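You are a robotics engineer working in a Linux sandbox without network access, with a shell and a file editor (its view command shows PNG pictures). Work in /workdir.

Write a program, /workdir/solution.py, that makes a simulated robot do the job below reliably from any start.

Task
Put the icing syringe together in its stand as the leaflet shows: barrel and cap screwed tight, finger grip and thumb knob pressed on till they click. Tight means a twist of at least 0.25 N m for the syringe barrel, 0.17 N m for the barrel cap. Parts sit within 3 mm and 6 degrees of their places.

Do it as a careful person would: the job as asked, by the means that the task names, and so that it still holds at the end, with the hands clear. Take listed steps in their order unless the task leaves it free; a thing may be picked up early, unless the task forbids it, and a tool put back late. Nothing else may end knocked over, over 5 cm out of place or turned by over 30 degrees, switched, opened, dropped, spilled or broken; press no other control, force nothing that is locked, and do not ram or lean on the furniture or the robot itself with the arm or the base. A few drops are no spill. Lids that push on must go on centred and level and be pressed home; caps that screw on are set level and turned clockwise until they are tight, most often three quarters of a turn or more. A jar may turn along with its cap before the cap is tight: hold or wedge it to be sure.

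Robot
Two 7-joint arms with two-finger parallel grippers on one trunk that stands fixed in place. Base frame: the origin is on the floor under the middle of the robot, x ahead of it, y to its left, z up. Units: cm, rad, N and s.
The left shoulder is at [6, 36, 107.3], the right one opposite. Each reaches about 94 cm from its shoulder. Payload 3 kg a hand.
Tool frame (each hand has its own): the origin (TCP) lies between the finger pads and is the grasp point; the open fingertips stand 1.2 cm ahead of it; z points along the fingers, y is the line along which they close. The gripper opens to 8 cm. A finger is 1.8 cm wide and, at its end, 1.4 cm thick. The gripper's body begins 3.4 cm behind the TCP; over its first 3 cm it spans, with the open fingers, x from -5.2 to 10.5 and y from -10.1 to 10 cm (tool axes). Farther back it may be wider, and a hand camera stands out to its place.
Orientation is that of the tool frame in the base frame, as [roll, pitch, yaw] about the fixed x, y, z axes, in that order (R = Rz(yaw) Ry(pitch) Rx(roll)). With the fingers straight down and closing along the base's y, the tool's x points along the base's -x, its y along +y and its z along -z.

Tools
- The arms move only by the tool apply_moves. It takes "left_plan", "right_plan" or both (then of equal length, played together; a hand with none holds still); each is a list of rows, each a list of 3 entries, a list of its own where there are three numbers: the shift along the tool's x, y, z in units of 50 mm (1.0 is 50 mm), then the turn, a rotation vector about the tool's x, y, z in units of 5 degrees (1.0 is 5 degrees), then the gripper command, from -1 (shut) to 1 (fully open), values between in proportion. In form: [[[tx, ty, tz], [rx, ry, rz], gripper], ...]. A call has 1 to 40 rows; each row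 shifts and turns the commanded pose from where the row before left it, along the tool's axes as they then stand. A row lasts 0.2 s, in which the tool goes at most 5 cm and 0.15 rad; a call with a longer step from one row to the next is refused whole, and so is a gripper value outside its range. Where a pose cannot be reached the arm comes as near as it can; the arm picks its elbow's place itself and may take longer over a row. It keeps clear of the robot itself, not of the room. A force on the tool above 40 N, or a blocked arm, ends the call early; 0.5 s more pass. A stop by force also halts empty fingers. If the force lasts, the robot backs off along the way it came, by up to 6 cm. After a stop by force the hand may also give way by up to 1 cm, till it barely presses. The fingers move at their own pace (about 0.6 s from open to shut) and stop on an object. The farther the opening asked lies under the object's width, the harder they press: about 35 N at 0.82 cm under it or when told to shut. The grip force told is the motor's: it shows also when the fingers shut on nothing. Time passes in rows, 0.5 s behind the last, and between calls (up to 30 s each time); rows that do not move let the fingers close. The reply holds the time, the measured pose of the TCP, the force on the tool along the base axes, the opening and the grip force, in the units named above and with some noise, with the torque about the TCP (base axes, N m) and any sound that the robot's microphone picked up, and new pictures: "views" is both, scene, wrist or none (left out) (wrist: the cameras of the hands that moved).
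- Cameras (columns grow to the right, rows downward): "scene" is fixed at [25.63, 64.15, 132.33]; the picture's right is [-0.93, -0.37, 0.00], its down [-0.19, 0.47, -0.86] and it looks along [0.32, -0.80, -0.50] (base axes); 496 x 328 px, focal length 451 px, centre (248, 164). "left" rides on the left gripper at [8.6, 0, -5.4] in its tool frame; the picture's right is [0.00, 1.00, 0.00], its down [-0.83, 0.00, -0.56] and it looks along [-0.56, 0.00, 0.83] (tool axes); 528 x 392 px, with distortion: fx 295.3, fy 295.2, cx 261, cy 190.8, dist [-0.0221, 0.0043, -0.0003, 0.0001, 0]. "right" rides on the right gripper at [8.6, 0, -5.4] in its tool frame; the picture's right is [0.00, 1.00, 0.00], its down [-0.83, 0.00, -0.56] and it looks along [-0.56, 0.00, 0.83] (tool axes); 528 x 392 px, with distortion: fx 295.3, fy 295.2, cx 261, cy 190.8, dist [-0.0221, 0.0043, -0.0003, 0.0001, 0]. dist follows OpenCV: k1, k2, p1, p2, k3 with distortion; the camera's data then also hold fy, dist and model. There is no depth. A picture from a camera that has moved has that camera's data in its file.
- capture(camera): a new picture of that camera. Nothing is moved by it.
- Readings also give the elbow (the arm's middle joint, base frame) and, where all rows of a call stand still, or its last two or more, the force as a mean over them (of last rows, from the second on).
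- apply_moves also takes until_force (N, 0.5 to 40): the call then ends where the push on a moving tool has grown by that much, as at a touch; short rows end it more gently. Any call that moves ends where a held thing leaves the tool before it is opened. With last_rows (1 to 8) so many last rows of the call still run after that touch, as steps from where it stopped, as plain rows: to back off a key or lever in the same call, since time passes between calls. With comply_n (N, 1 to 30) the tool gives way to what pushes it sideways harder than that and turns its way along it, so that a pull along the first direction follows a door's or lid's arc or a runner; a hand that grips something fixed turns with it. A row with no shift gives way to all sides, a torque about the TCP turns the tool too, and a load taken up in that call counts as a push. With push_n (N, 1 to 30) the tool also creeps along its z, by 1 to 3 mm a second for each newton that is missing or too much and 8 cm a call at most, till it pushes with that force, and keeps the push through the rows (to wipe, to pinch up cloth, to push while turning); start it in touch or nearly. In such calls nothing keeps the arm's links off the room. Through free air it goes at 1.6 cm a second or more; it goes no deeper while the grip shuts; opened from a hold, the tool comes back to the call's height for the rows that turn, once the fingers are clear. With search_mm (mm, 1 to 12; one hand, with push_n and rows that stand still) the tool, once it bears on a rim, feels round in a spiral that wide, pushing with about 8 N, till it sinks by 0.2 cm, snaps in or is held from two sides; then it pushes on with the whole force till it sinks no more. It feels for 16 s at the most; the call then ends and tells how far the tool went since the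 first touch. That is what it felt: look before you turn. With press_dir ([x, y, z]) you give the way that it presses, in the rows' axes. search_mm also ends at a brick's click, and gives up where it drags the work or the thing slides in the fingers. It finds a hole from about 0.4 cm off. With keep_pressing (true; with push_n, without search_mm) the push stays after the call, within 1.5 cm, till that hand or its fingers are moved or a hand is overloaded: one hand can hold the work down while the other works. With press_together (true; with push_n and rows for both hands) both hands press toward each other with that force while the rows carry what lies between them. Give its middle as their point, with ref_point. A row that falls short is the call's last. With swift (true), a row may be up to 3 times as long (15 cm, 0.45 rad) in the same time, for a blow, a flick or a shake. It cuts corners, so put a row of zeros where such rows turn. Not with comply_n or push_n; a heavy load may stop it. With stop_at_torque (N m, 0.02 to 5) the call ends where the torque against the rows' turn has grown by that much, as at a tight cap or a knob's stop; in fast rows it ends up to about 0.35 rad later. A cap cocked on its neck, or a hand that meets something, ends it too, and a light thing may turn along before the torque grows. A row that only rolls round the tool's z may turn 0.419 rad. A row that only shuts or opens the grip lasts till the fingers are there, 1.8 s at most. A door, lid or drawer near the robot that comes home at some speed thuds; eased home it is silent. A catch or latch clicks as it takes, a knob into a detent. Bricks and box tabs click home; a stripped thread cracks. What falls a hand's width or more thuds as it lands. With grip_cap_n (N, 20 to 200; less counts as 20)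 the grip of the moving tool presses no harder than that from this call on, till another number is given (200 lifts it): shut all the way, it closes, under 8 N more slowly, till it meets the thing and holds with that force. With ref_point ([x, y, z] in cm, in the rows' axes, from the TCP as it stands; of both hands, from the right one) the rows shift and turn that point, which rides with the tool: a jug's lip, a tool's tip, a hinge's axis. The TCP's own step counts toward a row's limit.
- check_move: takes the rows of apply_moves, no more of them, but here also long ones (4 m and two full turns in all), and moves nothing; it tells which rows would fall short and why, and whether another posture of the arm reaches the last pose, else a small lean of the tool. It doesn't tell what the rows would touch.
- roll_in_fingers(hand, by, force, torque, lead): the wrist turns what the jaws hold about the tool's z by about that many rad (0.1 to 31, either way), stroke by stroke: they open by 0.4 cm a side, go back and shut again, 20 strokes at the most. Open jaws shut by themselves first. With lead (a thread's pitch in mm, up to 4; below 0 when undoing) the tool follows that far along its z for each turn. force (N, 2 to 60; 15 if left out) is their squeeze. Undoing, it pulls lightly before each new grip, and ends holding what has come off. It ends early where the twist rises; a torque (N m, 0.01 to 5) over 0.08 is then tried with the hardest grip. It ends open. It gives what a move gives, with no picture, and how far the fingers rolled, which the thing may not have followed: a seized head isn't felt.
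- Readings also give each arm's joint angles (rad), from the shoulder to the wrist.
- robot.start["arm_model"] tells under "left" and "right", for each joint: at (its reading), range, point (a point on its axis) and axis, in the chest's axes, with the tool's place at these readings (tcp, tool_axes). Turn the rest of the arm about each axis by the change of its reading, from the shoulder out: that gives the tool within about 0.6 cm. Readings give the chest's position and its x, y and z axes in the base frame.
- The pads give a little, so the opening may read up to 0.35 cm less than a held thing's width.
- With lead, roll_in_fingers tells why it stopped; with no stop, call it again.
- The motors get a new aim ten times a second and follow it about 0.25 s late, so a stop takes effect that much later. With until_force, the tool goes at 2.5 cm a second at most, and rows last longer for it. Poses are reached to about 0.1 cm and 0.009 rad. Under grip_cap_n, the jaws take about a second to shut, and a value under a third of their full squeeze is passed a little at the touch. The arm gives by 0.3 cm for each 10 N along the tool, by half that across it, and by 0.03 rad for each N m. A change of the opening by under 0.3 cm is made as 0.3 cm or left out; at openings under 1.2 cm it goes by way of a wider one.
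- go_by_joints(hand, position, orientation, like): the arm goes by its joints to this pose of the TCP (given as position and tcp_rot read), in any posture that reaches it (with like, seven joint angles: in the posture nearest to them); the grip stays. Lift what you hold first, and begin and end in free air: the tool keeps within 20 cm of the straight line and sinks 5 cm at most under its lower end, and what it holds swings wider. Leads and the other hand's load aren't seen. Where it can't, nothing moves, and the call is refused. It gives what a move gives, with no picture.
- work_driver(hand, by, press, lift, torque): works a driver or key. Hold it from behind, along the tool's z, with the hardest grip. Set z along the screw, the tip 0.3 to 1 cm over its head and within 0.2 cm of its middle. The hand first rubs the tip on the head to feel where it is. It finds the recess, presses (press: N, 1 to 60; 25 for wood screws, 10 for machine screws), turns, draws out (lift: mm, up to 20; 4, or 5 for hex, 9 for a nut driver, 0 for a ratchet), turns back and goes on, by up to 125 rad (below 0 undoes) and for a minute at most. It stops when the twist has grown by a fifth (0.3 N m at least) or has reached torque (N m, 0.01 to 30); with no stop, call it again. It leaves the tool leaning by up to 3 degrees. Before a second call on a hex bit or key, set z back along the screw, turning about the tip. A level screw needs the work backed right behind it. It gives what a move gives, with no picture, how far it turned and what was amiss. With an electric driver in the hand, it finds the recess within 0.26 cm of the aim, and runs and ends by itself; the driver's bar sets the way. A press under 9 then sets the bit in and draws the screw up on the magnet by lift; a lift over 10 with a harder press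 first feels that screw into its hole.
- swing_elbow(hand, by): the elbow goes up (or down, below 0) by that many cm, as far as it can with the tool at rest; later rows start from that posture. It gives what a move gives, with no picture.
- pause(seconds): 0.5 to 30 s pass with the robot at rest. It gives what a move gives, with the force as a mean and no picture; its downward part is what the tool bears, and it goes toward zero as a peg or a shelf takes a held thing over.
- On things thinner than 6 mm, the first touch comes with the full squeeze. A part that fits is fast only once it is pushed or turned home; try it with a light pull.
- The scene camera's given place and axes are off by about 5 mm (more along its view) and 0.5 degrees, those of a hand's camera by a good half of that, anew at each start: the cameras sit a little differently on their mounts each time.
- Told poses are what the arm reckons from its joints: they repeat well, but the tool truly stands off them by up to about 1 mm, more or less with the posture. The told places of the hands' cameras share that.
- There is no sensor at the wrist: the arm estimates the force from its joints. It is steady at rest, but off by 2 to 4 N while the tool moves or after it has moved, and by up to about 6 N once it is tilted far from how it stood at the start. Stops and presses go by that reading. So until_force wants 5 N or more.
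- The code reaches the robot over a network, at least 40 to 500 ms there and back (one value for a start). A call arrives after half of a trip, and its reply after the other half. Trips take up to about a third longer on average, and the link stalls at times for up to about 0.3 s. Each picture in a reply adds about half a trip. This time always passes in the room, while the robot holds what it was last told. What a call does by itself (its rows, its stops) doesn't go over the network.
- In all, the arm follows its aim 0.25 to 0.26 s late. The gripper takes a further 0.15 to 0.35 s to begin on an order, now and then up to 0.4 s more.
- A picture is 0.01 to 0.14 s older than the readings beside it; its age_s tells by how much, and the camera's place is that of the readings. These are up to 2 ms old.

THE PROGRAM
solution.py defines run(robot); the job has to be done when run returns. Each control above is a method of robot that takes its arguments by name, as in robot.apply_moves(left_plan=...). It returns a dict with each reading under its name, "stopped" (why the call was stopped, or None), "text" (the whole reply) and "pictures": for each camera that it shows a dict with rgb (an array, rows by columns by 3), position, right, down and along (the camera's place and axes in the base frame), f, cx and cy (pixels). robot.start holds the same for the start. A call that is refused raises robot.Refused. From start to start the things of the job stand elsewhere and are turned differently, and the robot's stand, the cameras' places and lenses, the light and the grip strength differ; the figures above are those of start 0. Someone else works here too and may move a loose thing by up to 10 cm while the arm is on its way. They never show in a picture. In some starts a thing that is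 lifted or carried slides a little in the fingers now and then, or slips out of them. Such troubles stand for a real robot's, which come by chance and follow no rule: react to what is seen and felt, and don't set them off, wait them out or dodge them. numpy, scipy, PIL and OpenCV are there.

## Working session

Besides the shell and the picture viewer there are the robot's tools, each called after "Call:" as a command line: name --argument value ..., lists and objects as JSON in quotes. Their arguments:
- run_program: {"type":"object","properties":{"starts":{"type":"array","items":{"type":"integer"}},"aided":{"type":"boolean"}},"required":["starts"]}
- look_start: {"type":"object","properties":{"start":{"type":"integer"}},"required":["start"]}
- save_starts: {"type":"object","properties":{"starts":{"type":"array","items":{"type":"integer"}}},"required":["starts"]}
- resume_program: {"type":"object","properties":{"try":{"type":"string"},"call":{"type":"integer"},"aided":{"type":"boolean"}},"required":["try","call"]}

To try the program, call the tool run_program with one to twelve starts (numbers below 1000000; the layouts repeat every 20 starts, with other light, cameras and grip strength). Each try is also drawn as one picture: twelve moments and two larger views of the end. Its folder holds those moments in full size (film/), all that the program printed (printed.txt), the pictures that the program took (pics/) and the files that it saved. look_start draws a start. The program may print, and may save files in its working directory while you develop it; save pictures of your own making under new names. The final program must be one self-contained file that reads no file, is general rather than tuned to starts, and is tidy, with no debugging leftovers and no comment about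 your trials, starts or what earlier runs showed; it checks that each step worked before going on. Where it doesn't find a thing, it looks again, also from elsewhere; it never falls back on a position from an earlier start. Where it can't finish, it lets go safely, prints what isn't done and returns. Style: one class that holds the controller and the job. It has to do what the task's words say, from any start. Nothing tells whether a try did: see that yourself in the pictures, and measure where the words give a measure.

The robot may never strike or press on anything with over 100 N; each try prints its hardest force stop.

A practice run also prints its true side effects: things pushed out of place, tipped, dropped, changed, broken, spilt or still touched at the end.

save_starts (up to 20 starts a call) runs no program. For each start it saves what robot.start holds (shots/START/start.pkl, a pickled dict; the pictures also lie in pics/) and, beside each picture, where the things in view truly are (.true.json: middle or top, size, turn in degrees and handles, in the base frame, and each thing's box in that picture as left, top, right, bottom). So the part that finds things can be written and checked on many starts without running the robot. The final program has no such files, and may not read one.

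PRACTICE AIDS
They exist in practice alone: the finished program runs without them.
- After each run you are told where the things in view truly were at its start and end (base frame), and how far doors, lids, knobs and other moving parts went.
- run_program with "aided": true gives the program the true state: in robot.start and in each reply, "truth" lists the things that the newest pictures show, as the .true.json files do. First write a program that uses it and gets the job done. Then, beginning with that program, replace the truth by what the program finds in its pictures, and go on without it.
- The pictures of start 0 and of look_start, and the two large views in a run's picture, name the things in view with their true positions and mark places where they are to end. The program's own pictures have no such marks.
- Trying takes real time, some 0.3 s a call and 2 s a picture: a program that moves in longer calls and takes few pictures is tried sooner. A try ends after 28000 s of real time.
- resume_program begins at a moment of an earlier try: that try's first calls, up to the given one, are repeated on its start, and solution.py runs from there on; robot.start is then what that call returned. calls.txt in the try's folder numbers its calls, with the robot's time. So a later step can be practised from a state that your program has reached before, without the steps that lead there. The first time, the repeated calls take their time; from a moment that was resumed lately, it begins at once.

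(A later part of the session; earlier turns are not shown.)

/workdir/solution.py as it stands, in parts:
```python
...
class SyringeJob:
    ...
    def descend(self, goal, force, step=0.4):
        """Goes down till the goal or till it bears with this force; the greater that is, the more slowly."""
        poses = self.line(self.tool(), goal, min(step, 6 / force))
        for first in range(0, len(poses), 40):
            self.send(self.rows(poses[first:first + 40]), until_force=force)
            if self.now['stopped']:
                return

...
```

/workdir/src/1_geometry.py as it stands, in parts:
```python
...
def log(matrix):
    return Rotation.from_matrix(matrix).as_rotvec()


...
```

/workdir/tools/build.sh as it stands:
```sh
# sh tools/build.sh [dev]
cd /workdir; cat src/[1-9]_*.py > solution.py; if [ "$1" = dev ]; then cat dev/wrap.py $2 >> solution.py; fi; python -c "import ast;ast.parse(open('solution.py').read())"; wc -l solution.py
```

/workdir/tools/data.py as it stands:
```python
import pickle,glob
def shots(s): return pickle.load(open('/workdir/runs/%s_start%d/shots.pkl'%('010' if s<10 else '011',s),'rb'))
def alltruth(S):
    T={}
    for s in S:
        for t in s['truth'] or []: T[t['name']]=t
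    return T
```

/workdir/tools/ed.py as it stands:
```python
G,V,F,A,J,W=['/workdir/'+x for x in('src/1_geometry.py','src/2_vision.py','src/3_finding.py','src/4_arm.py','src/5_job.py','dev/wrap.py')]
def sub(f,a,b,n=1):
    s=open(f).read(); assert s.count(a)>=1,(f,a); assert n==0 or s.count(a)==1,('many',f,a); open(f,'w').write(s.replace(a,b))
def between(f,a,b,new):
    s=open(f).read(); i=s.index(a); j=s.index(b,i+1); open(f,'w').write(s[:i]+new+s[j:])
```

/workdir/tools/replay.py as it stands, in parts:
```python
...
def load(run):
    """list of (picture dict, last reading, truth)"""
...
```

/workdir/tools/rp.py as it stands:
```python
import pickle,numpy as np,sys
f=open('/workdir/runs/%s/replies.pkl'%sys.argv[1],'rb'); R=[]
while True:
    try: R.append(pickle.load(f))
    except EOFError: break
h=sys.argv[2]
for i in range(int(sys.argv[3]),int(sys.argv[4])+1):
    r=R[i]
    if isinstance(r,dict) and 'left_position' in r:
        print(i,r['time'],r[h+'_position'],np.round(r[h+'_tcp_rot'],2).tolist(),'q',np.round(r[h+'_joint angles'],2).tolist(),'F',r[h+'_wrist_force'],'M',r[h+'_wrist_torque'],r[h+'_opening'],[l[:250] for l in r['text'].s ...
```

```bash
cd /workdir; cat dev/wrap.py; cat tools/worlds.py
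```

```text
# ======== development only: logging ========
import time as _time, pickle as _pickle, traceback as _tb, sys as _sys
_log=open('log.txt','w'); _depth=[0]; _rec=open('replies.pkl','wb')
_NAME={'stand':'syringe stand','ring':'nozzle ring','nozzle':'star nozzle','seal':'silicone seal','barrel':'syringe barrel','plunger':'syringe plunger','cap':'barrel cap','grip':'finger grip','knob':'thumb knob','holder':'nozzle holder'}
def _p(*a): print(' '*_depth[0]+' '.join(str(x) for x in a),file=_log,flush=True)
def _r(v,n=2): return np.round(np.array(v,float),n).tolist()
class _Robot:
    def __init__(s,r): s.r=r; s.start=r.start; s.Refused=r.Refused; s.truth={}; s.n=0; s.pics=0; s.t=0; s.keep(r.start)
    def keep(s,rep):
        for t in rep.get('truth') or []: s.truth[t['name']]=t
        s.t=rep.get('time',s.t)
        _pickle.dump({k:({c:{a:b for a,b in p.items() if a!='rgb'} for c,p in v.items()} if k=='pictures' else v) for k,v in rep.items()},_rec); _rec.flush()
    def __getattr__(s,name):
        def call(**k):
            s.n+=1
            try: rep=getattr(s.r,name)(**k)
            except s.Refused as e: _p('REFUSED',name,e); _pickle.dump(str(e),_rec); raise
            s.keep(rep)
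            if name=='capture': s.pics+=1; _p('#%d picture %d'%(s.n,s.pics))
            elif name=='check_move':
                if 'fall short' in rep['text']: _p('#%d check'%s.n,rep['text'][rep['text'].find('('):][:120].replace('\n',' '))
            elif name=='apply_moves':
                h='left' if 'left_plan' in k else 'right'; o={a:b for a,b in k.items() if 'plan' not in a and a!='press_dir'}
                heard=[l for l in rep['text'].split('\n') if l.startswith('heard') or 'search' in l.lower()]
                if o or rep['stopped'] or heard: _p('#%d t%.0f'%(s.n,rep['time']),o,rep[h+'_position'],'F',rep[h+'_wrist_force'],'op',rep[h+'_opening'],rep[h+'_gripper_force'],(rep['stopped'] or '').replace('the force on the tool changed by as much as was asked; the commanded pose now li','touch~').split('~')[0][:120],heard or '')
            return rep
        return call
def _desc(job,t):
    o='%s at %s tilt %.1f yaw %.1f m %.2f sh %.2f'%(t.name,_r(middle_of(t)),angle(t.pose[:3,2],Z),heading(t.pose[:3,0]),t.match,t.shown)
    tr=job.robot.truth.get(_NAME.get(t.name))
    if tr: o+=' | true %s t%d y%d'%(tr['centre'],tr['tilt'],tr['yaw'])
    return o
def _wrap(name):
    f=getattr(SyringeJob,name)
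    def g(job,*a,**k):
        args=[x for x in a if isinstance(x,(str,int,float))]; t0=_time.process_time()
        loud=name in('survey','mount','pick','insert','set_down','screw_barrel','screw_cap','tighten_cap','find','draw_back','press_with_tips','confirm','reach_over','inspect')
        if loud: _p('>',name,*args,'t%.0f cpu%.0f #%d'%(job.robot.t,t0,job.robot.n),job.hand); _depth[0]+=1
        old=job.load.hold if job.load else None
        try: out=f(job,*a,**k)
        except Exception as e:
            if not getattr(e,'told',0):
                e.told=1; _p('!!',name,repr(e))
                if not isinstance(e,RuntimeError): _p(_tb.format_exc())
            raise
        finally:
            if loud: _depth[0]-=1
        dt='(%.1fs)'%(_time.process_time()-t0)
        if name in('track','search'): _p(name,out,_desc(job,job.things[a[0]]) if a[0] in job.things else a[0],dt)
        elif name=='plan_shove': _p('shove',out.hand,_r(out.shift),'drags',out.drags,'op',out.opening,'cost %.1f'%out.cost,dt)
        elif name=='plan_grasp' and out: _p('plan',out.hand,'kind',out.kind,'slant %.0f'%out.slant,'op %.1f'%out.opening,'cost %.1f'%out.cost,'rest',out.rest,dt)
        elif name=='check_hold':
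            d=job.load.hold@np.linalg.inv(old); m=SHAPES[job.load.name].middle
            _p('hold change',_r(apply(job.load.hold,m)-apply(old,m)),_r(np.degrees(log(d[:3,:3])),1),'m0 %.2f max %.2f'%(_last[-20],max(_last[-20:])),_desc(job,make_thing(job.load.name,job.tool()@job.load.hold)))
        elif name=='is_home':
            if a[0].name in job.carried and 'stand' in job.things: _p('is_home',out,_r(difference(a[0],job.seat_pose(a[0].name,0))[0]),_desc(job,a[0]))
        elif name in('twist','rod_tip','height_over_seat'): _p(name,_r(out),job.turned if name=='twist' else '')
        elif name=='survey':
            for h,c in job.cameras.items(): _p(h,_r(c.mount[:3,3]),_r(np.degrees(log(c.mount[:3,:3]))))
        elif name=='assemble':
            tr=job.robot.truth.get(_NAME[a[0]]); _p('mounted',a[0],tr and (tr['centre'],tr['tilt'],tr['foot_top_z']))
        return out
    setattr(SyringeJob,name,g)
_last=[]; _fit=fit
def fit(things,*a,**k):
    _fit(things,*a,**k); _last.append(things[0].match)
for _n in [n for n in vars(SyringeJob) if n[0]!='_' and callable(getattr(SyringeJob,n))]: _wrap(_n)
_run=run
def run(robot):
    r=_Robot(robot)
    try: _run(r)
    except Exception as e: print('CRASH',repr(e)); _p('CRASH',_tb.format_exc())
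    _p('END t%.0f cpu%.0f pics %d'%(r.t,_time.process_time(),r.pics))
import sys,time,pickle,glob; sys.path[:0]=['/workdir/tools']
exec(''.join(open(f).read() for f in sorted(glob.glob('/workdir/src/[1-9]_*.py'))))
from data import *
def views_of(S,cams):
    out=[]
    for s in S:
        h=s['cam']; rd=s['rd']; out.append(make_view(s['pic'],cams[h],rd[h+'_opening'],frame(rd[h+'_position'],Rotation.from_euler('xyz',rd[h+'_tcp_rot']).as_matrix())))
    return out
def world(s,fresh=False):
    st=pickle.load(open('/workdir/shots/%d/start.pkl'%s,'rb')); job=SyringeJob(Record(start=st)); f='/tmp/world%d.pkl'%s
    job.now=dict(st)
    for h,a in job.arms.items():
        q=np.array([st[h+'_joint angles']]); g=pointing_down((34,59*a.side,108),-55*a.side,15); s0,s1=stance(a,job.tool(h)),stance(a,g)
        q=postures(a,q[0],s0,s1[None])[0]
        job.now[h+'_joint angles']=q[0].tolist(); job.now[h+'_position']=g[:3,3].tolist(); job.now[h+'_tcp_rot']=Rotation.from_matrix(g[:3,:3]).as_euler('xyz').tolist()
    import os
    if os.path.exists(f) and not fresh:
        th,lf,job.table,job.backdrop=pickle.load(open(f,'rb')); job.things={n:make_thing(n,p) for n,p in th.items()}; job.leaflets=[make_thing('leaflet',p) for p in lf]; return job
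    S=shots(s); A=views_of(S,job.cameras); job.cameras['right'].wood=wood_chroma(A[2:5]); job.cameras['left'].wood=wood_chroma(A[8:11]); V=A[2:5]+A[8:11]
    job.map_room(V)
    for n in('stand','ring','cap','knob'): job.search(n,V,0.2)
    fit(list(job.things.values()),A[2:],job.leaflets,(5,4,3,2,1.5,1,.8),list(job.cameras.values()))
    job.things={'stand':job.things['stand']}
    for n in ('ring', 'cap', 'knob', 'barrel', 'plunger', 'grip', 'nozzle', 'seal'): job.search(n,V)
    if s==0: job.things['plunger']=make_thing('plunger',frame((*alltruth(S)['syringe plunger']['centre'][:2],74)))
    job.map_room(V)
    pickle.dump(({n:t.pose for n,t in job.things.items()},[t.pose for t in job.leaflets],job.table,job.backdrop),open(f,'wb')); return job
if __name__=='__main__':
  for s in map(int,sys.argv[1:]):
    job=world(s); o=''; t0=time.time()
    for n in PARTS:
        try:
            g=job.plan_grasp(n); o+='%s %s%d/%d%s %.1f%s  '%(n[:4],g.hand[0],g.kind,g.slant,'' if abs(g.opening-g.width-1.2)<.01 else 'T',g.cost,'' if g.rest is None else ' R%d'%g.rest)
        except (RuntimeError,KeyError,AttributeError) as e: o+=n+' FAIL %r  '%e
        job.things.pop(n,None); job.note_seated(n,0)
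    print(s,'%.0fs'%(time.time()-t0),o,flush=True)
```

```bash
cd /workdir; python tools/rp.py 034_start69 left 75 88; python - <<'E'
import pickle
f=open('/workdir/runs/034_start69/replies.pkl','rb'); R=[]
while True:
    try: R.append(pickle.load(f))
    except EOFError: break
for i in range(74,90):
    r=R[i]
    if isinstance(r,dict):
        for t in r.get('truth') or []:
            if 'leaf' in t['name'] or 'sheet' in t['name']: print(i,t)
        if 'left_elbow' in r: print(i,'elbow',r['left_elbow'])
E
```

```text
76 156.8 [70.03, 22.53, 93.88] [3.14, -0.93, 0.51] q [0.29, 0.37, -0.01, 2.05, -1.63, 0.6, -0.96] F [1.2, 1.6, 2.7] M [-0.16, 0.35, 0.02] 3.1 
79 160.5 [70.08, 22.88, 93.75] [-3.14, -0.93, -0.02] q [0.09, 0.39, 0.06, 1.97, -2.45, 0.19, -0.62] F [0.6, -1.2, 3.9] M [0.13, 0.56, 0.5] 3.1 
81 163.3 [70.01, 22.77, 82.25] [-3.14, -0.93, -0.02] q [0.03, 0.62, 0.16, 1.94, -2.66, 0.38, -0.44] F [2.0, -0.3, 2.8] M [0.05, 0.51, 0.22] 3.1 
82 165.7 [69.94, 22.76, 79.86] [3.14, -0.93, -0.02] q [0.02, 0.67, 0.18, 1.93, -2.71, 0.43, -0.41] F [-0.2, -1.1, 4.3] M [0.11, 0.46, 0.3] 3.1 
83 167.2 [69.94, 22.75, 79.86] [3.14, -0.93, -0.02] q [0.02, 0.67, 0.18, 1.93, -2.71, 0.43, -0.41] F [-0.4, -0.5, 3.9] M [0.03, 0.44, 0.2] 2.09 
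84 168.8 [69.94, 22.69, 82.83] [3.14, -0.93, -0.02] q [0.02, 0.61, 0.17, 1.95, -2.67, 0.38, -0.44] F [2.0, -0.3, 2.4] M [0.05, 0.64, 0.15] 2.09 
86 175.6 [56.79, -1.85, 89.98] [-3.14, -0.93, 1.37] q [0.78, 0.83, 0.1, 1.35, -0.74, 1.66, -0.69] F [-1.1, -0.6, 1.3] M [-0.22, -0.04, 0.03] 2.05 
74 {'name': 'syringe leaflet', 'centre': [71.9, -3.0, 88.3], 'size': [42.0, 14.5, 28.7], 'yaw': -90.0, 'tilt': 0, 'foot_top_z': [74.0, 102.7]}
75 {'name': 'syringe leaflet', 'centre': [71.9, -3.0, 88.3], 'size': [42.0, 14.5, 28.7], 'yaw': -90.0, 'tilt': 0, 'foot_top_z': [74.0, 102.7]}
76 {'name': 'syringe leaflet', 'centre': [71.9, -3.0, 88.3], 'size': [42.0, 14.5, 28.7], 'yaw': -90.0, 'tilt': 0, 'foot_top_z': [74.0, 102.7]}
76 {'name': 'turntable leaflet', 'centre': [71.9, 52.5, 88.3], 'size': [42.0, 14.5, 28.7], 'yaw': -90.0, 'tilt': 0, 'foot_top_z': [74.0, 102.7]}
76 elbow [24.32, 30.69, 133.78]
77 {'name': 'syringe leaflet', 'centre': [71.9, -3.0, 88.3], 'size': [42.0, 14.5, 28.7], 'yaw': -90.0, 'tilt': 0, 'foot_top_z': [74.0, 102.7]}
77 {'name': 'turntable leaflet', 'centre': [71.9, 52.5, 88.3], 'size': [42.0, 14.5, 28.7], 'yaw': -90.0, 'tilt': 0, 'foot_top_z': [74.0, 102.7]}
78 {'name': 'syringe leaflet', 'centre': [71.9, -3.0, 88.3], 'size': [42.0, 14.5, 28.7], 'yaw': -90.0, 'tilt': 0, 'foot_top_z': [74.0, 102.7]}
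78 {'name': 'turntable leaflet', 'centre': [71.9, 52.5, 88.3], 'size': [42.0, 14.5, 28.7], 'yaw': -90.0, 'tilt': 0, 'foot_top_z': [74.0, 102.7]}
79 {'name': 'syringe leaflet', 'centre': [71.9, -3.0, 88.3], 'size': [42.0, 14.5, 28.7], 'yaw': -90.0, 'tilt': 0, 'foot_top_z': [74.0, 102.7]}
79 {'name': 'turntable leaflet', 'centre': [71.9, 52.5, 88.3], 'size': [42.0, 14.5, 28.7], 'yaw': -90.0, 'tilt': 0, 'foot_top_z': [74.0, 102.7]}
79 elbow [25.48, 33.71, 133.41]
80 {'name': 'syringe leaflet', 'centre': [71.9, -3.0, 88.3], 'size': [42.0, 14.5, 28.7], 'yaw': -90.0, 'tilt': 0, 'foot_top_z': [74.0, 102.7]}
80 {'name': 'turntable leaflet', 'centre': [71.9, 52.5, 88.3], 'size': [42.0, 14.5, 28.7], 'yaw': -90.0, 'tilt': 0, 'foot_top_z': [74.0, 102.7]}
81 {'name': 'syringe leaflet', 'centre': [71.9, -3.0, 88.3], 'size': [42.0, 14.5, 28.7], 'yaw': -90.0, 'tilt': 0, 'foot_top_z': [74.0, 102.7]}
81 {'name': 'turntable leaflet', 'centre': [71.9, 52.5, 88.3], 'size': [42.0, 14.5, 28.7], 'yaw': -90.0, 'tilt': 0, 'foot_top_z': [74.0, 102.7]}
81 elbow [30.89, 33.89, 128.3]
82 {'name': 'syringe leaflet', 'centre': [72.0, -3.0, 88.3], 'size': [42.0, 14.5, 28.7], 'yaw': -90.0, 'tilt': 0, 'foot_top_z': [74.0, 102.7]}
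82 {'name': 'turntable leaflet', 'centre': [72.1, 52.6, 88.3], 'size': [42.0, 14.5, 28.7], 'yaw': -89.0, 'tilt': 0, 'foot_top_z': [74.0, 102.7]}
82 elbow [32.0, 33.99, 126.89]
83 {'name': 'syringe leaflet', 'centre': [72.0, -3.0, 88.3], 'size': [42.0, 14.5, 28.7], 'yaw': -90.0, 'tilt': 0, 'foot_top_z': [74.0, 102.7]}
83 {'name': 'turntable leaflet', 'centre': [72.1, 52.6, 88.3], 'size': [42.0, 14.5, 28.7], 'yaw': -89.0, 'tilt': 0, 'foot_top_z': [74.0, 102.7]}
83 elbow [32.0, 33.99, 126.89]
84 {'name': 'syringe leaflet', 'centre': [72.0, -3.0, 88.3], 'size': [42.0, 14.5, 28.7], 'yaw': -90.0, 'tilt': 0, 'foot_top_z': [74.0, 102.7]}
84 {'name': 'turntable leaflet', 'centre': [72.1, 52.6, 88.3], 'size': [42.0, 14.5, 28.7], 'yaw': -89.0, 'tilt': 0, 'foot_top_z': [74.0, 102.7]}
84 elbow [30.59, 33.99, 128.6]
85 {'name': 'syringe leaflet', 'centre': [72.0, -3.0, 88.3], 'size': [42.0, 14.5, 28.7], 'yaw': -90.0, 'tilt': 0, 'foot_top_z': [74.0, 102.7]}
85 {'name': 'turntable leaflet', 'centre': [72.1, 52.6, 88.3], 'size': [42.0, 14.5, 28.7], 'yaw': -89.0, 'tilt': 0, 'foot_top_z': [74.0, 102.7]}
86 {'name': 'syringe leaflet', 'centre': [72.0, -3.0, 88.3], 'size': [42.0, 14.5, 28.7], 'yaw': -90.0, 'tilt': 0, 'foot_top_z': [74.0, 102.7]}
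86 elbow [25.81, 15.07, 122.69]
87 {'name': 'syringe leaflet', 'centre': [72.0, -3.0, 88.3], 'size': [42.0, 14.5, 28.7], 'yaw': -90.0, 'tilt': 0, 'foot_top_z': [74.0, 102.7]}
88 {'name': 'syringe leaflet', 'centre': [72.0, -3.0, 88.3], 'size': [42.0, 14.5, 28.7], 'yaw': -90.0, 'tilt': 0, 'foot_top_z': [74.0, 102.7]}
89 {'name': 'syringe leaflet', 'centre': [72.0, -3.0, 88.3], 'size': [42.0, 14.5, 28.7], 'yaw': -90.0, 'tilt': 0, 'foot_top_z': [74.0, 102.7]}
89 elbow [21.2, 24.4, 133.78]
```

```bash
cd /workdir; ls runs/034_start69/ runs/034_start69/film; ls runs/034_start69/pics | head -40; sed -n 75,90p runs/034_start69/calls.txt | cut -c1-200
```

```text
runs/034_start69/:
calls.txt
film
film.png
log.txt
pics
printed.txt
replies.pkl
solution.py

runs/034_start69/film:
00_0s.png
01_30s.png
02_70s.png
03_124s.png
04_157s.png
05_207s.png
06_255s.png
07_318s.png
08_395s.png
09_544s.png
10_673s.png
11_796s.png
000_left.json
000_left.png
000_right.json
000_right.png
000_scene.json
000_scene.png
006_left.json
006_left.png
009_left.json
009_left.png
013_left.json
013_left.png
016_left.json
016_left.png
022_right.json
022_right.png
026_right.json
026_right.png
029_right.json
029_right.png
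033_right.json
033_right.png
037_right.json
037_right.png
041_right.json
041_right.png
044_right.json
044_right.png
052_left.json
052_left.png
055_left.json
055_left.png
059_left.json
059_left.png
063_left.json
063_left.png
067_left.json
067_left.png
075_left.json
075_left.png
75 153.3 s check_move
76 156.8 s apply_moves
77 157.2 s capture
78 157.9 s check_move
79 160.5 s apply_moves
80 160.9 s capture
81 163.3 s apply_moves
82 165.7 s apply_moves
83 167.2 s apply_moves
84 168.8 s apply_moves
85 169.3 s check_move
86 175.6 s apply_moves
87 176.0 s capture
88 176.7 s check_move
89 182.4 s apply_moves
90 182.8 s capture
```

```bash
cd /workdir; cat tools/moved.py; python tools/moved.py "03*"; python tools/moved.py "02[5-9]*"; grep -h -A1 '> pick nozzle' runs/*_start{9,49,69,109}/log.txt | grep plan
```

```text
import pickle,numpy as np,sys,glob
JOB=('nozzle ring','star nozzle','silicone seal','syringe barrel','syringe plunger','barrel cap','finger grip','thumb knob','syringe stand')
for d in sorted(sum((glob.glob('/workdir/runs/'+a) for a in sys.argv[1:]),[])):
    f=open(d+'/replies.pkl','rb'); last={}; i=-1
    while True:
        try: r=pickle.load(f); i+=1
        except EOFError: break
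        if isinstance(r,dict):
            for t in r.get('truth') or []:
                n=t['name']
                if n in last and n not in JOB and (np.abs(np.subtract(t['centre'],last[n][1])).max()>.15): print(d.split('/')[-1],n,'calls',last[n][0],i,last[n][1],t['centre'],t['yaw'])
                last[n]=(i,t['centre'])
031_start49 turntable leaflet calls 138 139 [71.9, 52.5, 88.3] [71.9, 52.7, 88.3] -90.0
031_start49 turntable leaflet calls 139 140 [71.9, 52.7, 88.3] [72.0, 52.9, 88.3] -90.0
031_start49 syringe leaflet calls 156 159 [72.0, -3.0, 88.3] [72.3, -2.9, 88.4] -91.0
032_start55 roller cage calls 231 232 [44.5, 33.4, 74.9] [44.6, 33.9, 74.9] -68.0
034_start69 turntable leaflet calls 81 82 [71.9, 52.5, 88.3] [72.1, 52.6, 88.3] -89.0
025_start35 turntable roller calls 254 255 [60.6, 74.5, 75.9] [60.6, 79.9, 75.9] -90.0
025_start35 turntable roller calls 255 255 [60.6, 79.9, 75.9] [66.4, 77.2, 75.9] -90.0
025_start35 turntable roller calls 255 256 [66.4, 77.2, 75.9] [60.6, 79.9, 75.9] -90.0
025_start35 turntable roller calls 256 256 [60.6, 79.9, 75.9] [66.4, 77.2, 75.9] -90.0
025_start35 turntable roller calls 256 257 [66.4, 77.2, 75.9] [60.6, 79.9, 75.9] -90.0
025_start35 turntable roller calls 257 257 [60.6, 79.9, 75.9] [66.4, 77.2, 75.9] -90.0
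025_start35 turntable roller calls 257 258 [66.4, 77.2, 75.9] [60.6, 74.5, 75.9] -90.0
025_start35 turntable roller calls 258 258 [60.6, 74.5, 75.9] [60.6, 79.9, 75.9] -90.0
025_start35 turntable roller calls 258 259 [60.6, 79.9, 75.9] [60.6, 74.5, 75.9] -90.0
025_start35 turntable roller calls 259 259 [60.6, 74.5, 75.9] [60.6, 79.9, 75.9] -90.0
025_start35 turntable roller calls 259 260 [60.6, 79.9, 75.9] [60.6, 74.5, 75.9] -90.0
025_start35 turntable roller calls 260 260 [60.6, 74.5, 75.9] [66.4, 77.2, 75.9] -90.0
025_start35 turntable roller calls 260 261 [66.4, 77.2, 75.9] [60.6, 74.5, 75.9] -90.0
025_start35 turntable roller calls 266 266 [60.6, 74.5, 75.9] [66.4, 77.2, 75.9] -90.0
025_start35 turntable roller calls 266 266 [66.4, 77.2, 75.9] [60.6, 79.9, 75.9] -90.0
025_start35 turntable roller calls 266 267 [60.6, 79.9, 75.9] [60.6, 74.5, 75.9] -90.0
028_start43 nozzle holder calls 189 190 [55.2, 18.0, 76.2] [55.9, 18.2, 76.2] -77.0
  plan right kind 0 slant 45 op 3.3 cost 1.8 rest None (0.3s)
  plan left kind 0 slant 45 op 3.3 cost 2.2 rest None (0.2s)
  plan left kind 0 slant 53 op 3.0 cost 7.7 rest None (1.0s)
  plan right kind 0 slant 50 op 3.0 cost 5.9 rest None (1.6s)
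  !! plan_shove RuntimeError('there is no way to get at the nozzle')
  !! plan_shove RuntimeError('there is no way to get at the nozzle')
  !! plan_shove RuntimeError('there is no way to get at the nozzle')
  !! plan_shove RuntimeError('there is no way to get at the nozzle')
  plan right kind 0 slant 54 op 3.0 cost 5.3 rest None (1.5s)Traceback (most recent call last):
  File "/workdir/tools/moved.py", line 4, in <module>
    f=open(d+'/replies.pkl','rb'); last={}; i=-1
FileNotFoundError: [Errno 2] No such file or directory: '/workdir/runs/029_start30/replies.pkl'
grep: runs/*_start9/log.txt: No such file or directory
```

View /workdir/runs/034_start69/film.png

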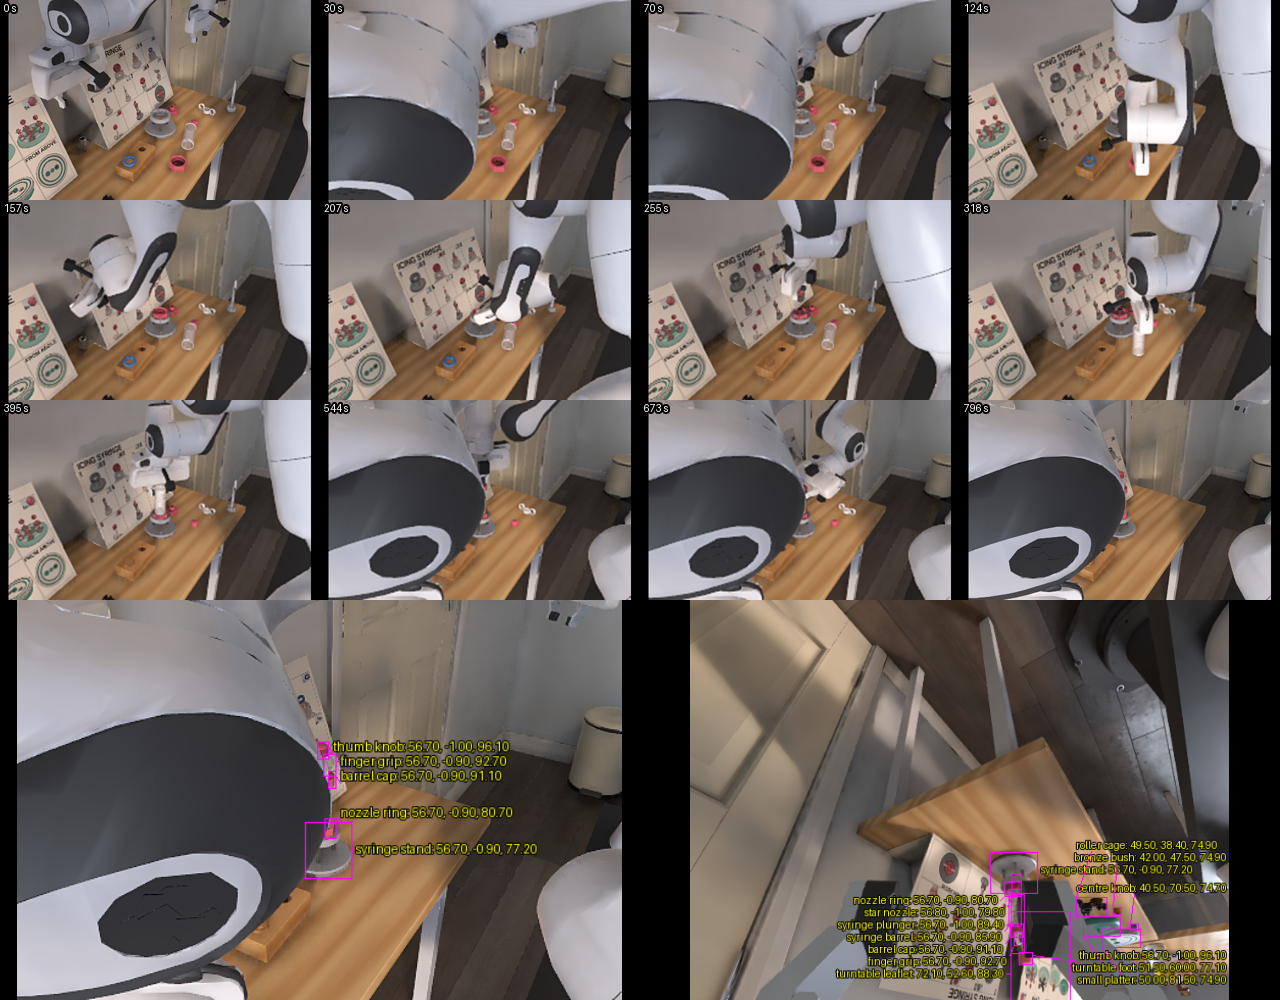

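```bash
cd /workdir; cp -r src old/src_034; python - <<'E'
exec(open('/workdir/tools/ed.py').read())
sub(J,"min(step, 6 / force)","min(step, 4 / force)")
E
sh tools/build.sh; awk 'length>120' solution.py; tail -5 solution.py; grep -n -e 'open(' -e truth -e pickle solution.py
```

```text
1717 solution.py
            print(f'Not done: parking the hand; {error}.')


def run(robot):
    SyringeJob(robot).run()
```

Call:
run_program --starts '[211,212,213,214,216,217]'

```text
start 211: the program ran to its end; ended at 644 s after 444 calls; force stops 0; side effects: none; picture: runs/035_start211/film.png
truly, at the start (base frame, cm): syringe stand middle [61.2, 2.1, 77.2], turned -98.0 degrees; nozzle ring middle [48.7, -2.4, 75.1], turned 63.0 degrees; star nozzle middle [50.3, 26.7, 76.8], turned 46.0 degrees; silicone seal middle [59.5, 26.9, 78.4], turned -93.0 degrees; syringe plunger middle [62.8, -16.9, 80.7], turned 92.0 degrees; syringe barrel middle [46.2, -19.1, 76.0], turned -2.0 degrees; barrel cap middle [49.5, -11.3, 75.4], turned -7.0 degrees; finger grip middle [46.8, 7.8, 75.3], turned -107.0 degrees; thumb knob middle [56.6, -22.2, 74.9], turned 98.0 degrees; nozzle holder middle [59.3, 23.3, 76.2], turned -93.0 degrees; roller cage middle [54.5, 43.4, 74.9], turned -72.0 degrees; syringe leaflet middle [77.0, 0.9, 88.3], turned -90.0 degrees; bronze bush middle [47.0, 52.5, 74.9], turned -90.0 degrees
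truly, at the end (base frame, cm): syringe stand middle [61.1, 2.0, 77.2], turned -110.0 degrees; nozzle ring middle [61.1, 2.0, 80.7], turned 68.0 degrees; star nozzle middle [61.2, 2.1, 79.8], turned -120.0 degrees; silicone seal middle [61.1, 2.1, 80.6], turned 89.0 degrees; syringe plunger middle [61.1, 2.0, 89.4], turned 79.0 degrees; syringe barrel middle [61.1, 2.0, 85.9], turned 98.0 degrees; barrel cap middle [61.1, 2.0, 91.1], turned -134.0 degrees; finger grip middle [61.1, 2.0, 92.7], turned -112.0 degrees; thumb knob middle [61.1, 2.0, 96.1], turned 94.0 degrees; bronze bush middle [47.0, 52.5, 74.9], turned -90.0 degrees; centre knob middle [45.5, 75.5, 74.7], turned -90.0 degrees; turntable foot middle [56.5, 65.0, 77.1], turned -90.0 degrees; roller cage middle [54.5, 43.4, 74.9], turned -72.0 degrees

start 212: the program ran to its end; ended at 781 s after 442 calls; force stops 0; side effects: none; picture: runs/035_start212/film.png
truly, at the start (base frame, cm): syringe stand middle [55.6, 8.4, 77.2], turned -79.0 degrees; nozzle ring middle [43.7, 13.3, 75.1], turned -156.0 degrees; star nozzle middle [51.1, -4.7, 76.8], turned 145.0 degrees; silicone seal middle [57.3, 28.0, 78.4], turned -100.0 degrees; syringe plunger middle [56.1, -13.9, 80.7], turned -165.0 degrees; syringe barrel middle [42.6, -11.6, 76.0], turned -103.0 degrees; barrel cap middle [44.5, 4.3, 75.4], turned 88.0 degrees; finger grip middle [41.9, 28.7, 75.3], turned -5.0 degrees; thumb knob middle [38.1, 22.1, 74.9], turned -54.0 degrees; nozzle holder middle [56.7, 24.4, 76.2], turned -100.0 degrees; syringe leaflet middle [71.6, 3.3, 88.3], turned -91.0 degrees; roller cage middle [49.5, 48.4, 74.9], turned -72.0 degrees
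truly, at the end (base frame, cm): syringe stand middle [55.6, 8.6, 77.2], turned -83.0 degrees; nozzle ring middle [55.6, 8.6, 80.7], turned -145.0 degrees; silicone seal middle [55.7, 8.6, 80.6], turned -113.0 degrees; syringe plunger middle [55.6, 8.6, 89.4], turned -162.0 degrees; syringe barrel middle [55.6, 8.6, 85.9], turned -83.0 degrees; barrel cap middle [55.6, 8.6, 91.1], turned -103.0 degrees; finger grip middle [55.6, 8.6, 92.7], turned 95.0 degrees; thumb knob middle [55.6, 8.6, 96.1], turned -62.0 degrees; bronze bush middle [42.0, 57.5, 74.9], turned -90.0 degrees; roller cage middle [49.5, 48.4, 74.9], turned -72.0 degrees; turntable foot middle [51.5, 70.0, 77.1], turned -90.0 degrees; centre knob middle [40.5, 80.5, 74.7], turned -90.0 degrees; turntable leaflet middle [71.8, 62.5, 88.3], turned -90.0 degrees

start 213: the program ran to its end; ended at 886 s after 512 calls; force stops 0; side effects: none; picture: runs/035_start213/film.png
truly, at the start (base frame, cm): syringe stand middle [37.2, 3.1, 77.2], turned -82.0 degrees; nozzle ring middle [52.6, -8.4, 75.1], turned -32.0 degrees; star nozzle middle [49.6, 22.8, 76.8], turned 10.0 degrees; silicone seal middle [52.4, 13.9, 78.4], turned -91.0 degrees; syringe plunger middle [51.3, -29.4, 80.7], turned -149.0 degrees; syringe barrel middle [39.5, -13.5, 76.0], turned -67.0 degrees; barrel cap middle [37.7, -26.2, 75.4], turned 170.0 degrees; finger grip middle [41.7, 21.5, 75.3], turned 124.0 degrees; thumb knob middle [48.5, -21.2, 74.9], turned -57.0 degrees; syringe leaflet middle [66.7, -3.2, 88.3], turned -91.0 degrees; nozzle holder middle [52.4, 10.3, 76.2], turned -91.0 degrees
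truly, at the end (base frame, cm): syringe stand middle [36.9, 3.0, 77.2], turned -105.0 degrees; nozzle ring middle [36.8, 2.9, 80.6], turned -45.0 degrees; star nozzle middle [36.9, 2.9, 79.8], turned -17.0 degrees; silicone seal middle [36.9, 2.9, 80.6], turned -123.0 degrees; syringe plunger middle [36.8, 2.9, 89.4], turned -170.0 degrees; syringe barrel middle [36.8, 2.9, 85.9], turned -154.0 degrees; barrel cap middle [36.8, 2.9, 91.1], turned -18.0 degrees; finger grip middle [36.8, 2.9, 92.7], turned -106.0 degrees; thumb knob middle [36.8, 2.9, 96.1], turned -65.0 degrees; bronze bush middle [37.0, 47.5, 74.9], turned -90.0 degrees; centre knob middle [35.5, 70.5, 74.7], turned -90.0 degrees; turntable foot middle [46.5, 60.0, 77.1], turned -90.0 degrees; roller cage middle [44.5, 38.4, 74.9], turned -72.0 degrees; turntable leaflet middle [66.8, 52.5, 88.3], turned -90.0 degrees; small platter middle [45.0, 81.5, 74.9], turned -90.0 degrees

start 214: the program ran to its end; ended at 666 s after 435 calls; force stops 0; side effects: none; picture: runs/035_start214/film.png
truly, at the start (base frame, cm): syringe stand middle [51.2, 12.7, 77.2], turned -86.0 degrees; nozzle ring middle [67.9, 40.0, 75.1], turned -164.0 degrees; star nozzle middle [41.1, 28.9, 76.8], turned 103.0 degrees; silicone seal middle [53.3, 35.2, 78.4], turned -120.0 degrees; syringe plunger middle [58.7, -10.0, 80.7], turned -40.0 degrees; syringe barrel middle [49.7, -8.6, 76.0], turned 89.0 degrees; barrel cap middle [45.8, 2.1, 75.4], turned -88.0 degrees; finger grip middle [39.2, 12.8, 75.3], turned 47.0 degrees; thumb knob middle [39.7, 5.4, 74.9], turned 148.0 degrees; nozzle holder middle [51.5, 32.0, 76.2], turned -120.0 degrees; syringe leaflet middle [70.9, 10.6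, 88.3], turned -91.0 degrees; roller cage middle [49.5, 53.4, 74.9], turned -72.0 degrees
truly, at the end (base frame, cm): syringe stand middle [51.2, 12.9, 77.2], turned -92.0 degrees; nozzle ring middle [51.2, 12.9, 80.7], turned -154.0 degrees; silicone seal middle [51.2, 12.9, 80.6], turned -127.0 degrees; syringe plunger middle [51.1, 12.9, 89.4], turned -42.0 degrees; syringe barrel middle [51.2, 12.9, 85.9], turned 148.0 degrees; barrel cap middle [51.2, 12.9, 91.1], turned 179.0 degrees; finger grip middle [51.2, 12.9, 92.7], turned 87.0 degrees; thumb knob middle [51.1, 12.9, 96.1], turned 150.0 degrees; bronze bush middle [42.0, 62.5, 74.9], turned -90.0 degrees; roller cage middle [49.5, 53.4, 74.9], turned -72.0 degrees; turntable foot middle [51.5, 75.0, 77.1], turned -90.0 degrees; centre knob middle [40.5, 85.5, 74.7], turned -90.0 degrees; turntable leaflet middle [71.8, 67.5, 88.3], turned -90.0 degrees

start 216: the program ran to its end; ended at 669 s after 430 calls; force stops 0; side effects: none; picture: runs/035_start216/film.png
truly, at the start (base frame, cm): syringe stand middle [55.1, 12.5, 77.2], turned 163.0 degrees; nozzle ring middle [45.5, 32.8, 75.1], turned 84.0 degrees; star nozzle middle [42.4, 12.6, 76.8], turned 167.0 degrees; silicone seal middle [59.1, 34.8, 78.4], turned -100.0 degrees; syringe plunger middle [45.6, -13.7, 80.7], turned 150.0 degrees; syringe barrel middle [44.8, -6.6, 76.0], turned 47.0 degrees; barrel cap middle [42.7, 3.9, 75.4], turned 86.0 degrees; finger grip middle [55.5, -2.7, 75.3], turned -134.0 degrees; thumb knob middle [58.5, -10.2, 74.9], turned 121.0 degrees; nozzle holder middle [58.5, 31.2, 76.2], turned -100.0 degrees; syringe leaflet middle [71.5, 15.9, 88.3], turned -90.0 degrees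; roller cage middle [49.5, 53.4, 74.9], turned -72.0 degrees; turntable leaflet middle [71.9, 67.5, 88.3], turned -90.0 degrees
truly, at the end (base frame, cm): syringe stand middle [55.1, 12.8, 77.2], turned 152.0 degrees; nozzle ring middle [55.2, 12.7, 80.7], turned 92.0 degrees; star nozzle middle [55.2, 12.7, 79.8], turned -29.0 degrees; silicone seal middle [55.2, 12.8, 80.6], turned 46.0 degrees; syringe plunger middle [55.2, 12.8, 89.4], turned 140.0 degrees; syringe barrel middle [55.2, 12.7, 85.9], turned 123.0 degrees; barrel cap middle [55.2, 12.7, 91.1], turned -96.0 degrees; finger grip middle [55.2, 12.7, 92.7], turned -86.0 degrees; thumb knob middle [55.2, 12.8, 96.1], turned 128.0 degrees; bronze bush middle [42.0, 62.5, 74.9], turned -90.0 degrees; roller cage middle [49.5, 53.4, 74.9], turned -72.0 degrees; turntable foot middle [51.5, 75.0, 77.1], turned -90.0 degrees; centre knob middle [40.5, 85.5, 74.7], turned -90.0 degrees; turntable leaflet middle [71.9, 67.5, 88.3], turned -90.0 degrees

start 217: the program ran to its end; ended at 655 s after 413 calls; force stops 0; side effects: none; picture: runs/035_start217/film.png
truly, at the start (base frame, cm): syringe stand middle [55.8, 7.5, 77.2], turned 82.0 degrees; nozzle ring middle [64.0, 41.8, 75.1], turned -104.0 degrees; star nozzle middle [44.8, 28.1, 76.8], turned 118.0 degrees; silicone seal middle [55.2, 28.3, 78.4], turned -72.0 degrees; syringe plunger middle [44.1, 4.8, 80.7], turned 95.0 degrees; syringe barrel middle [44.4, 20.0, 76.0], turned 158.0 degrees; barrel cap middle [44.0, -4.0, 75.4], turned 78.0 degrees; finger grip middle [38.7, 10.3, 75.3], turned 82.0 degrees; thumb knob middle [40.4, -11.8, 74.9], turned -50.0 degrees; nozzle holder middle [56.2, 24.9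, 76.2], turned -72.0 degrees; syringe leaflet middle [71.9, 12.0, 88.3], turned -90.0 degrees; roller cage middle [49.5, 53.4, 74.9], turned -72.0 degrees
truly, at the end (base frame, cm): syringe stand middle [55.9, 7.5, 77.2], turned 75.0 degrees; nozzle ring middle [55.9, 7.5, 80.7], turned -166.0 degrees; star nozzle middle [55.9, 7.5, 79.8], turned -22.0 degrees; silicone seal middle [55.8, 7.5, 80.6], turned 145.0 degrees; syringe plunger middle [55.8, 7.5, 89.4], turned 90.0 degrees; syringe barrel middle [55.9, 7.5, 85.9], turned 134.0 degrees; barrel cap middle [55.9, 7.5, 91.1], turned -116.0 degrees; finger grip middle [55.9, 7.5, 92.7], turned 74.0 degrees; thumb knob middle [55.8, 7.5, 96.1], turned -49.0 degrees; bronze bush middle [42.0, 62.5, 74.9], turned -90.0 degrees; roller cage middle [49.5, 53.4, 74.9], turned -72.0 degrees; turntable foot middle [51.5, 75.0, 77.1], turned -90.0 degrees; centre knob middle [40.5, 85.5, 74.7], turned -90.0 degrees
```

```bash
cd /workdir; cat runs/035_*/printed.txt; cat tools/tw.py; python - <<'E'
import pickle,glob,re,numpy as np
for d in sorted(glob.glob('runs/03[0-4]*')+glob.glob('runs/02[5-8]*')):
    try: f=open(d+'/replies.pkl','rb')
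    except: continue
    ys=[];i=-1
    while True:
        try: r=pickle.load(f); i+=1
        except EOFError: break
        if isinstance(r,dict):
            for t in r.get('truth') or []:
                if t['name']=='syringe stand': ys.append((i,t['yaw']))
    L=open(d+'/log.txt').read()
    marks=[(m.group(1),int(m.group(2))) for m in re.finditer(r'> (screw_barrel|confirm barrel|screw_cap|tighten_cap|confirm cap) .*#(\d+)',L)]
    def at(n): 
        c=[y for i,y in ys if i<=n]; return (c[-1]-ys[0][1]+180)%360-180
    print(d[5:],' '.join('%s:%d'%(m[0][:1]+m[0][-3:],at(m[1]+(6 if 'confirm' in m[0] else 0))) for m in marks),'end',at(1e9))
E
```

```text
# relative yaws after each twist (aided runs)
import pickle,numpy as np,sys,re
for run in sys.argv[1:]:
    f=open('/workdir/runs/%s/replies.pkl'%run,'rb'); R=[]
    while True:
        try: R.append(pickle.load(f))
        except EOFError: break
    print('==',run); n=0; cur=None; g=''
    for l in open('/workdir/runs/%s/log.txt'%run):
        m=re.match(r' *#(\d+) t',l)
        if m: n=int(m.group(1))
        if 'grip_cap' in l: g=l.split(' op ')[1].split()[1]
        if '> screw_' in l: cur=l.split()[1]; print('\n'+cur,end=': ')
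        if l.strip().startswith('twist'):
            T={t['name']:t for t in R[n+2].get('truth') or []}
            a,b=('syringe barrel','nozzle ring') if cur=='screw_barrel' else ('barrel cap','syringe barrel')
            try: print('%s[F%s] %d/%d'%(l.split()[1],g[:2],(T[a]['yaw']-T[b]['yaw'])%360,T['syringe stand']['yaw']),end='  ')
            except KeyError: print(l.split()[1],'?',end='  ')
    print()
025_start114 srel:0 crel:-7 scap:-7 tcap:-7 ccap:-9 end -9.0
025_start21 srel:0 crel:0 scap:0 tcap:0 ccap:-8 end -8.0
025_start23 srel:0 crel:-3 scap:-3 tcap:-3 ccap:-10 end -10.0
025_start24 srel:0 crel:-10 scap:-10 tcap:-10 ccap:-16 end -16.0
025_start31 srel:0 crel:-1 scap:-1 tcap:-1 ccap:-1 end -1.0
025_start35 srel:0 crel:-1 scap:-1 tcap:-1 ccap:-10 end -10.0
026_start25 srel:0 crel:-3 scap:-3 tcap:-3 ccap:-5 end -5.0
026_start30  end 0.0
026_start36 srel:0 crel:-3 scap:-3 tcap:-6 ccap:-9 end -9.0
026_start38  end 0.0
026_start39 srel:0 crel:-6 scap:-6 tcap:-6 ccap:-15 end -15.0
026_start52 srel:0 crel:0 scap:0 tcap:0 ccap:-1 end -1.0
027_start30  end 0.0
027_start38  end 0.0
027_start41  end 0.0
027_start43  end 0.0
028_start30  end 0.0
028_start38 srel:0 crel:-3 scap:-3 tcap:-3 ccap:-7 end -7.0
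028_start41  end 0.0
028_start43  end 0.0
030_start30 srel:0 crel:-6 scap:-6 tcap:-6 ccap:-17 end -17.0
030_start41 srel:0 crel:0 scap:0 tcap:0 ccap:-6 end -6.0
030_start43 srel:1 crel:1 scap:1 tcap:1 ccap:-4 end -4.0
030_start44 srel:0 crel:-5 scap:-5 tcap:-5 ccap:-9 end -9.0
031_start45 srel:0 crel:-7 scap:-7 tcap:-7 ccap:-8 end -8.0
031_start46 srel:0 crel:-8 end -8.0
031_start47 srel:0 crel:-9 scap:-9 tcap:-10 ccap:-10 end -10.0
031_start49  end -2.0
032_start46 srel:0 crel:-1 scap:-1 tcap:-1 ccap:-6 end -6.0
032_start47 srel:0 crel:-2 scap:-2 tcap:-2 ccap:-2 end -2.0
032_start50 srel:0 crel:-2 scap:-2 tcap:-2 ccap:-8 end -8.0
032_start55 srel:0 crel:-4 scap:-4 tcap:-4 ccap:-9 end -9.0
033_start60 srel:0 crel:-5 scap:-5 tcap:-5 ccap:-12 end -12.0
033_start62 srel:0 crel:-5 scap:-5 tcap:-5 ccap:-8 end -8.0
033_start63 srel:0 crel:-1 scap:-1 tcap:-1 ccap:-3 end -3.0
033_start64 srel:0 crel:-2 scap:-2 tcap:-2 ccap:-8 end -8.0
033_start65 srel:0 crel:-1 scap:-1 tcap:-1 scap:-1 tcap:-1 scap:-1 tcap:-1 ccap:-9 end -9.0
033_start75 srel:0 crel:0 scap:0 tcap:0 ccap:-10 end -10.0
034_start61 srel:-2 crel:-2 scap:-2 tcap:-2 ccap:-8 end -8.0
034_start66 srel:0 crel:-4 scap:-4 tcap:-4 ccap:-14 end -14.0
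034_start67 srel:1 crel:0 scap:0 tcap:0 ccap:-9 end -9.0
034_start68 srel:0 crel:-4 scap:-4 tcap:-4 ccap:-12 end -12.0
034_start69 srel:-1 crel:-2 scap:-2 tcap:-2 ccap:-7 end -7.0
034_start70 srel:0 crel:-3 scap:-3 tcap:-3 ccap:-4 end -4.0
```

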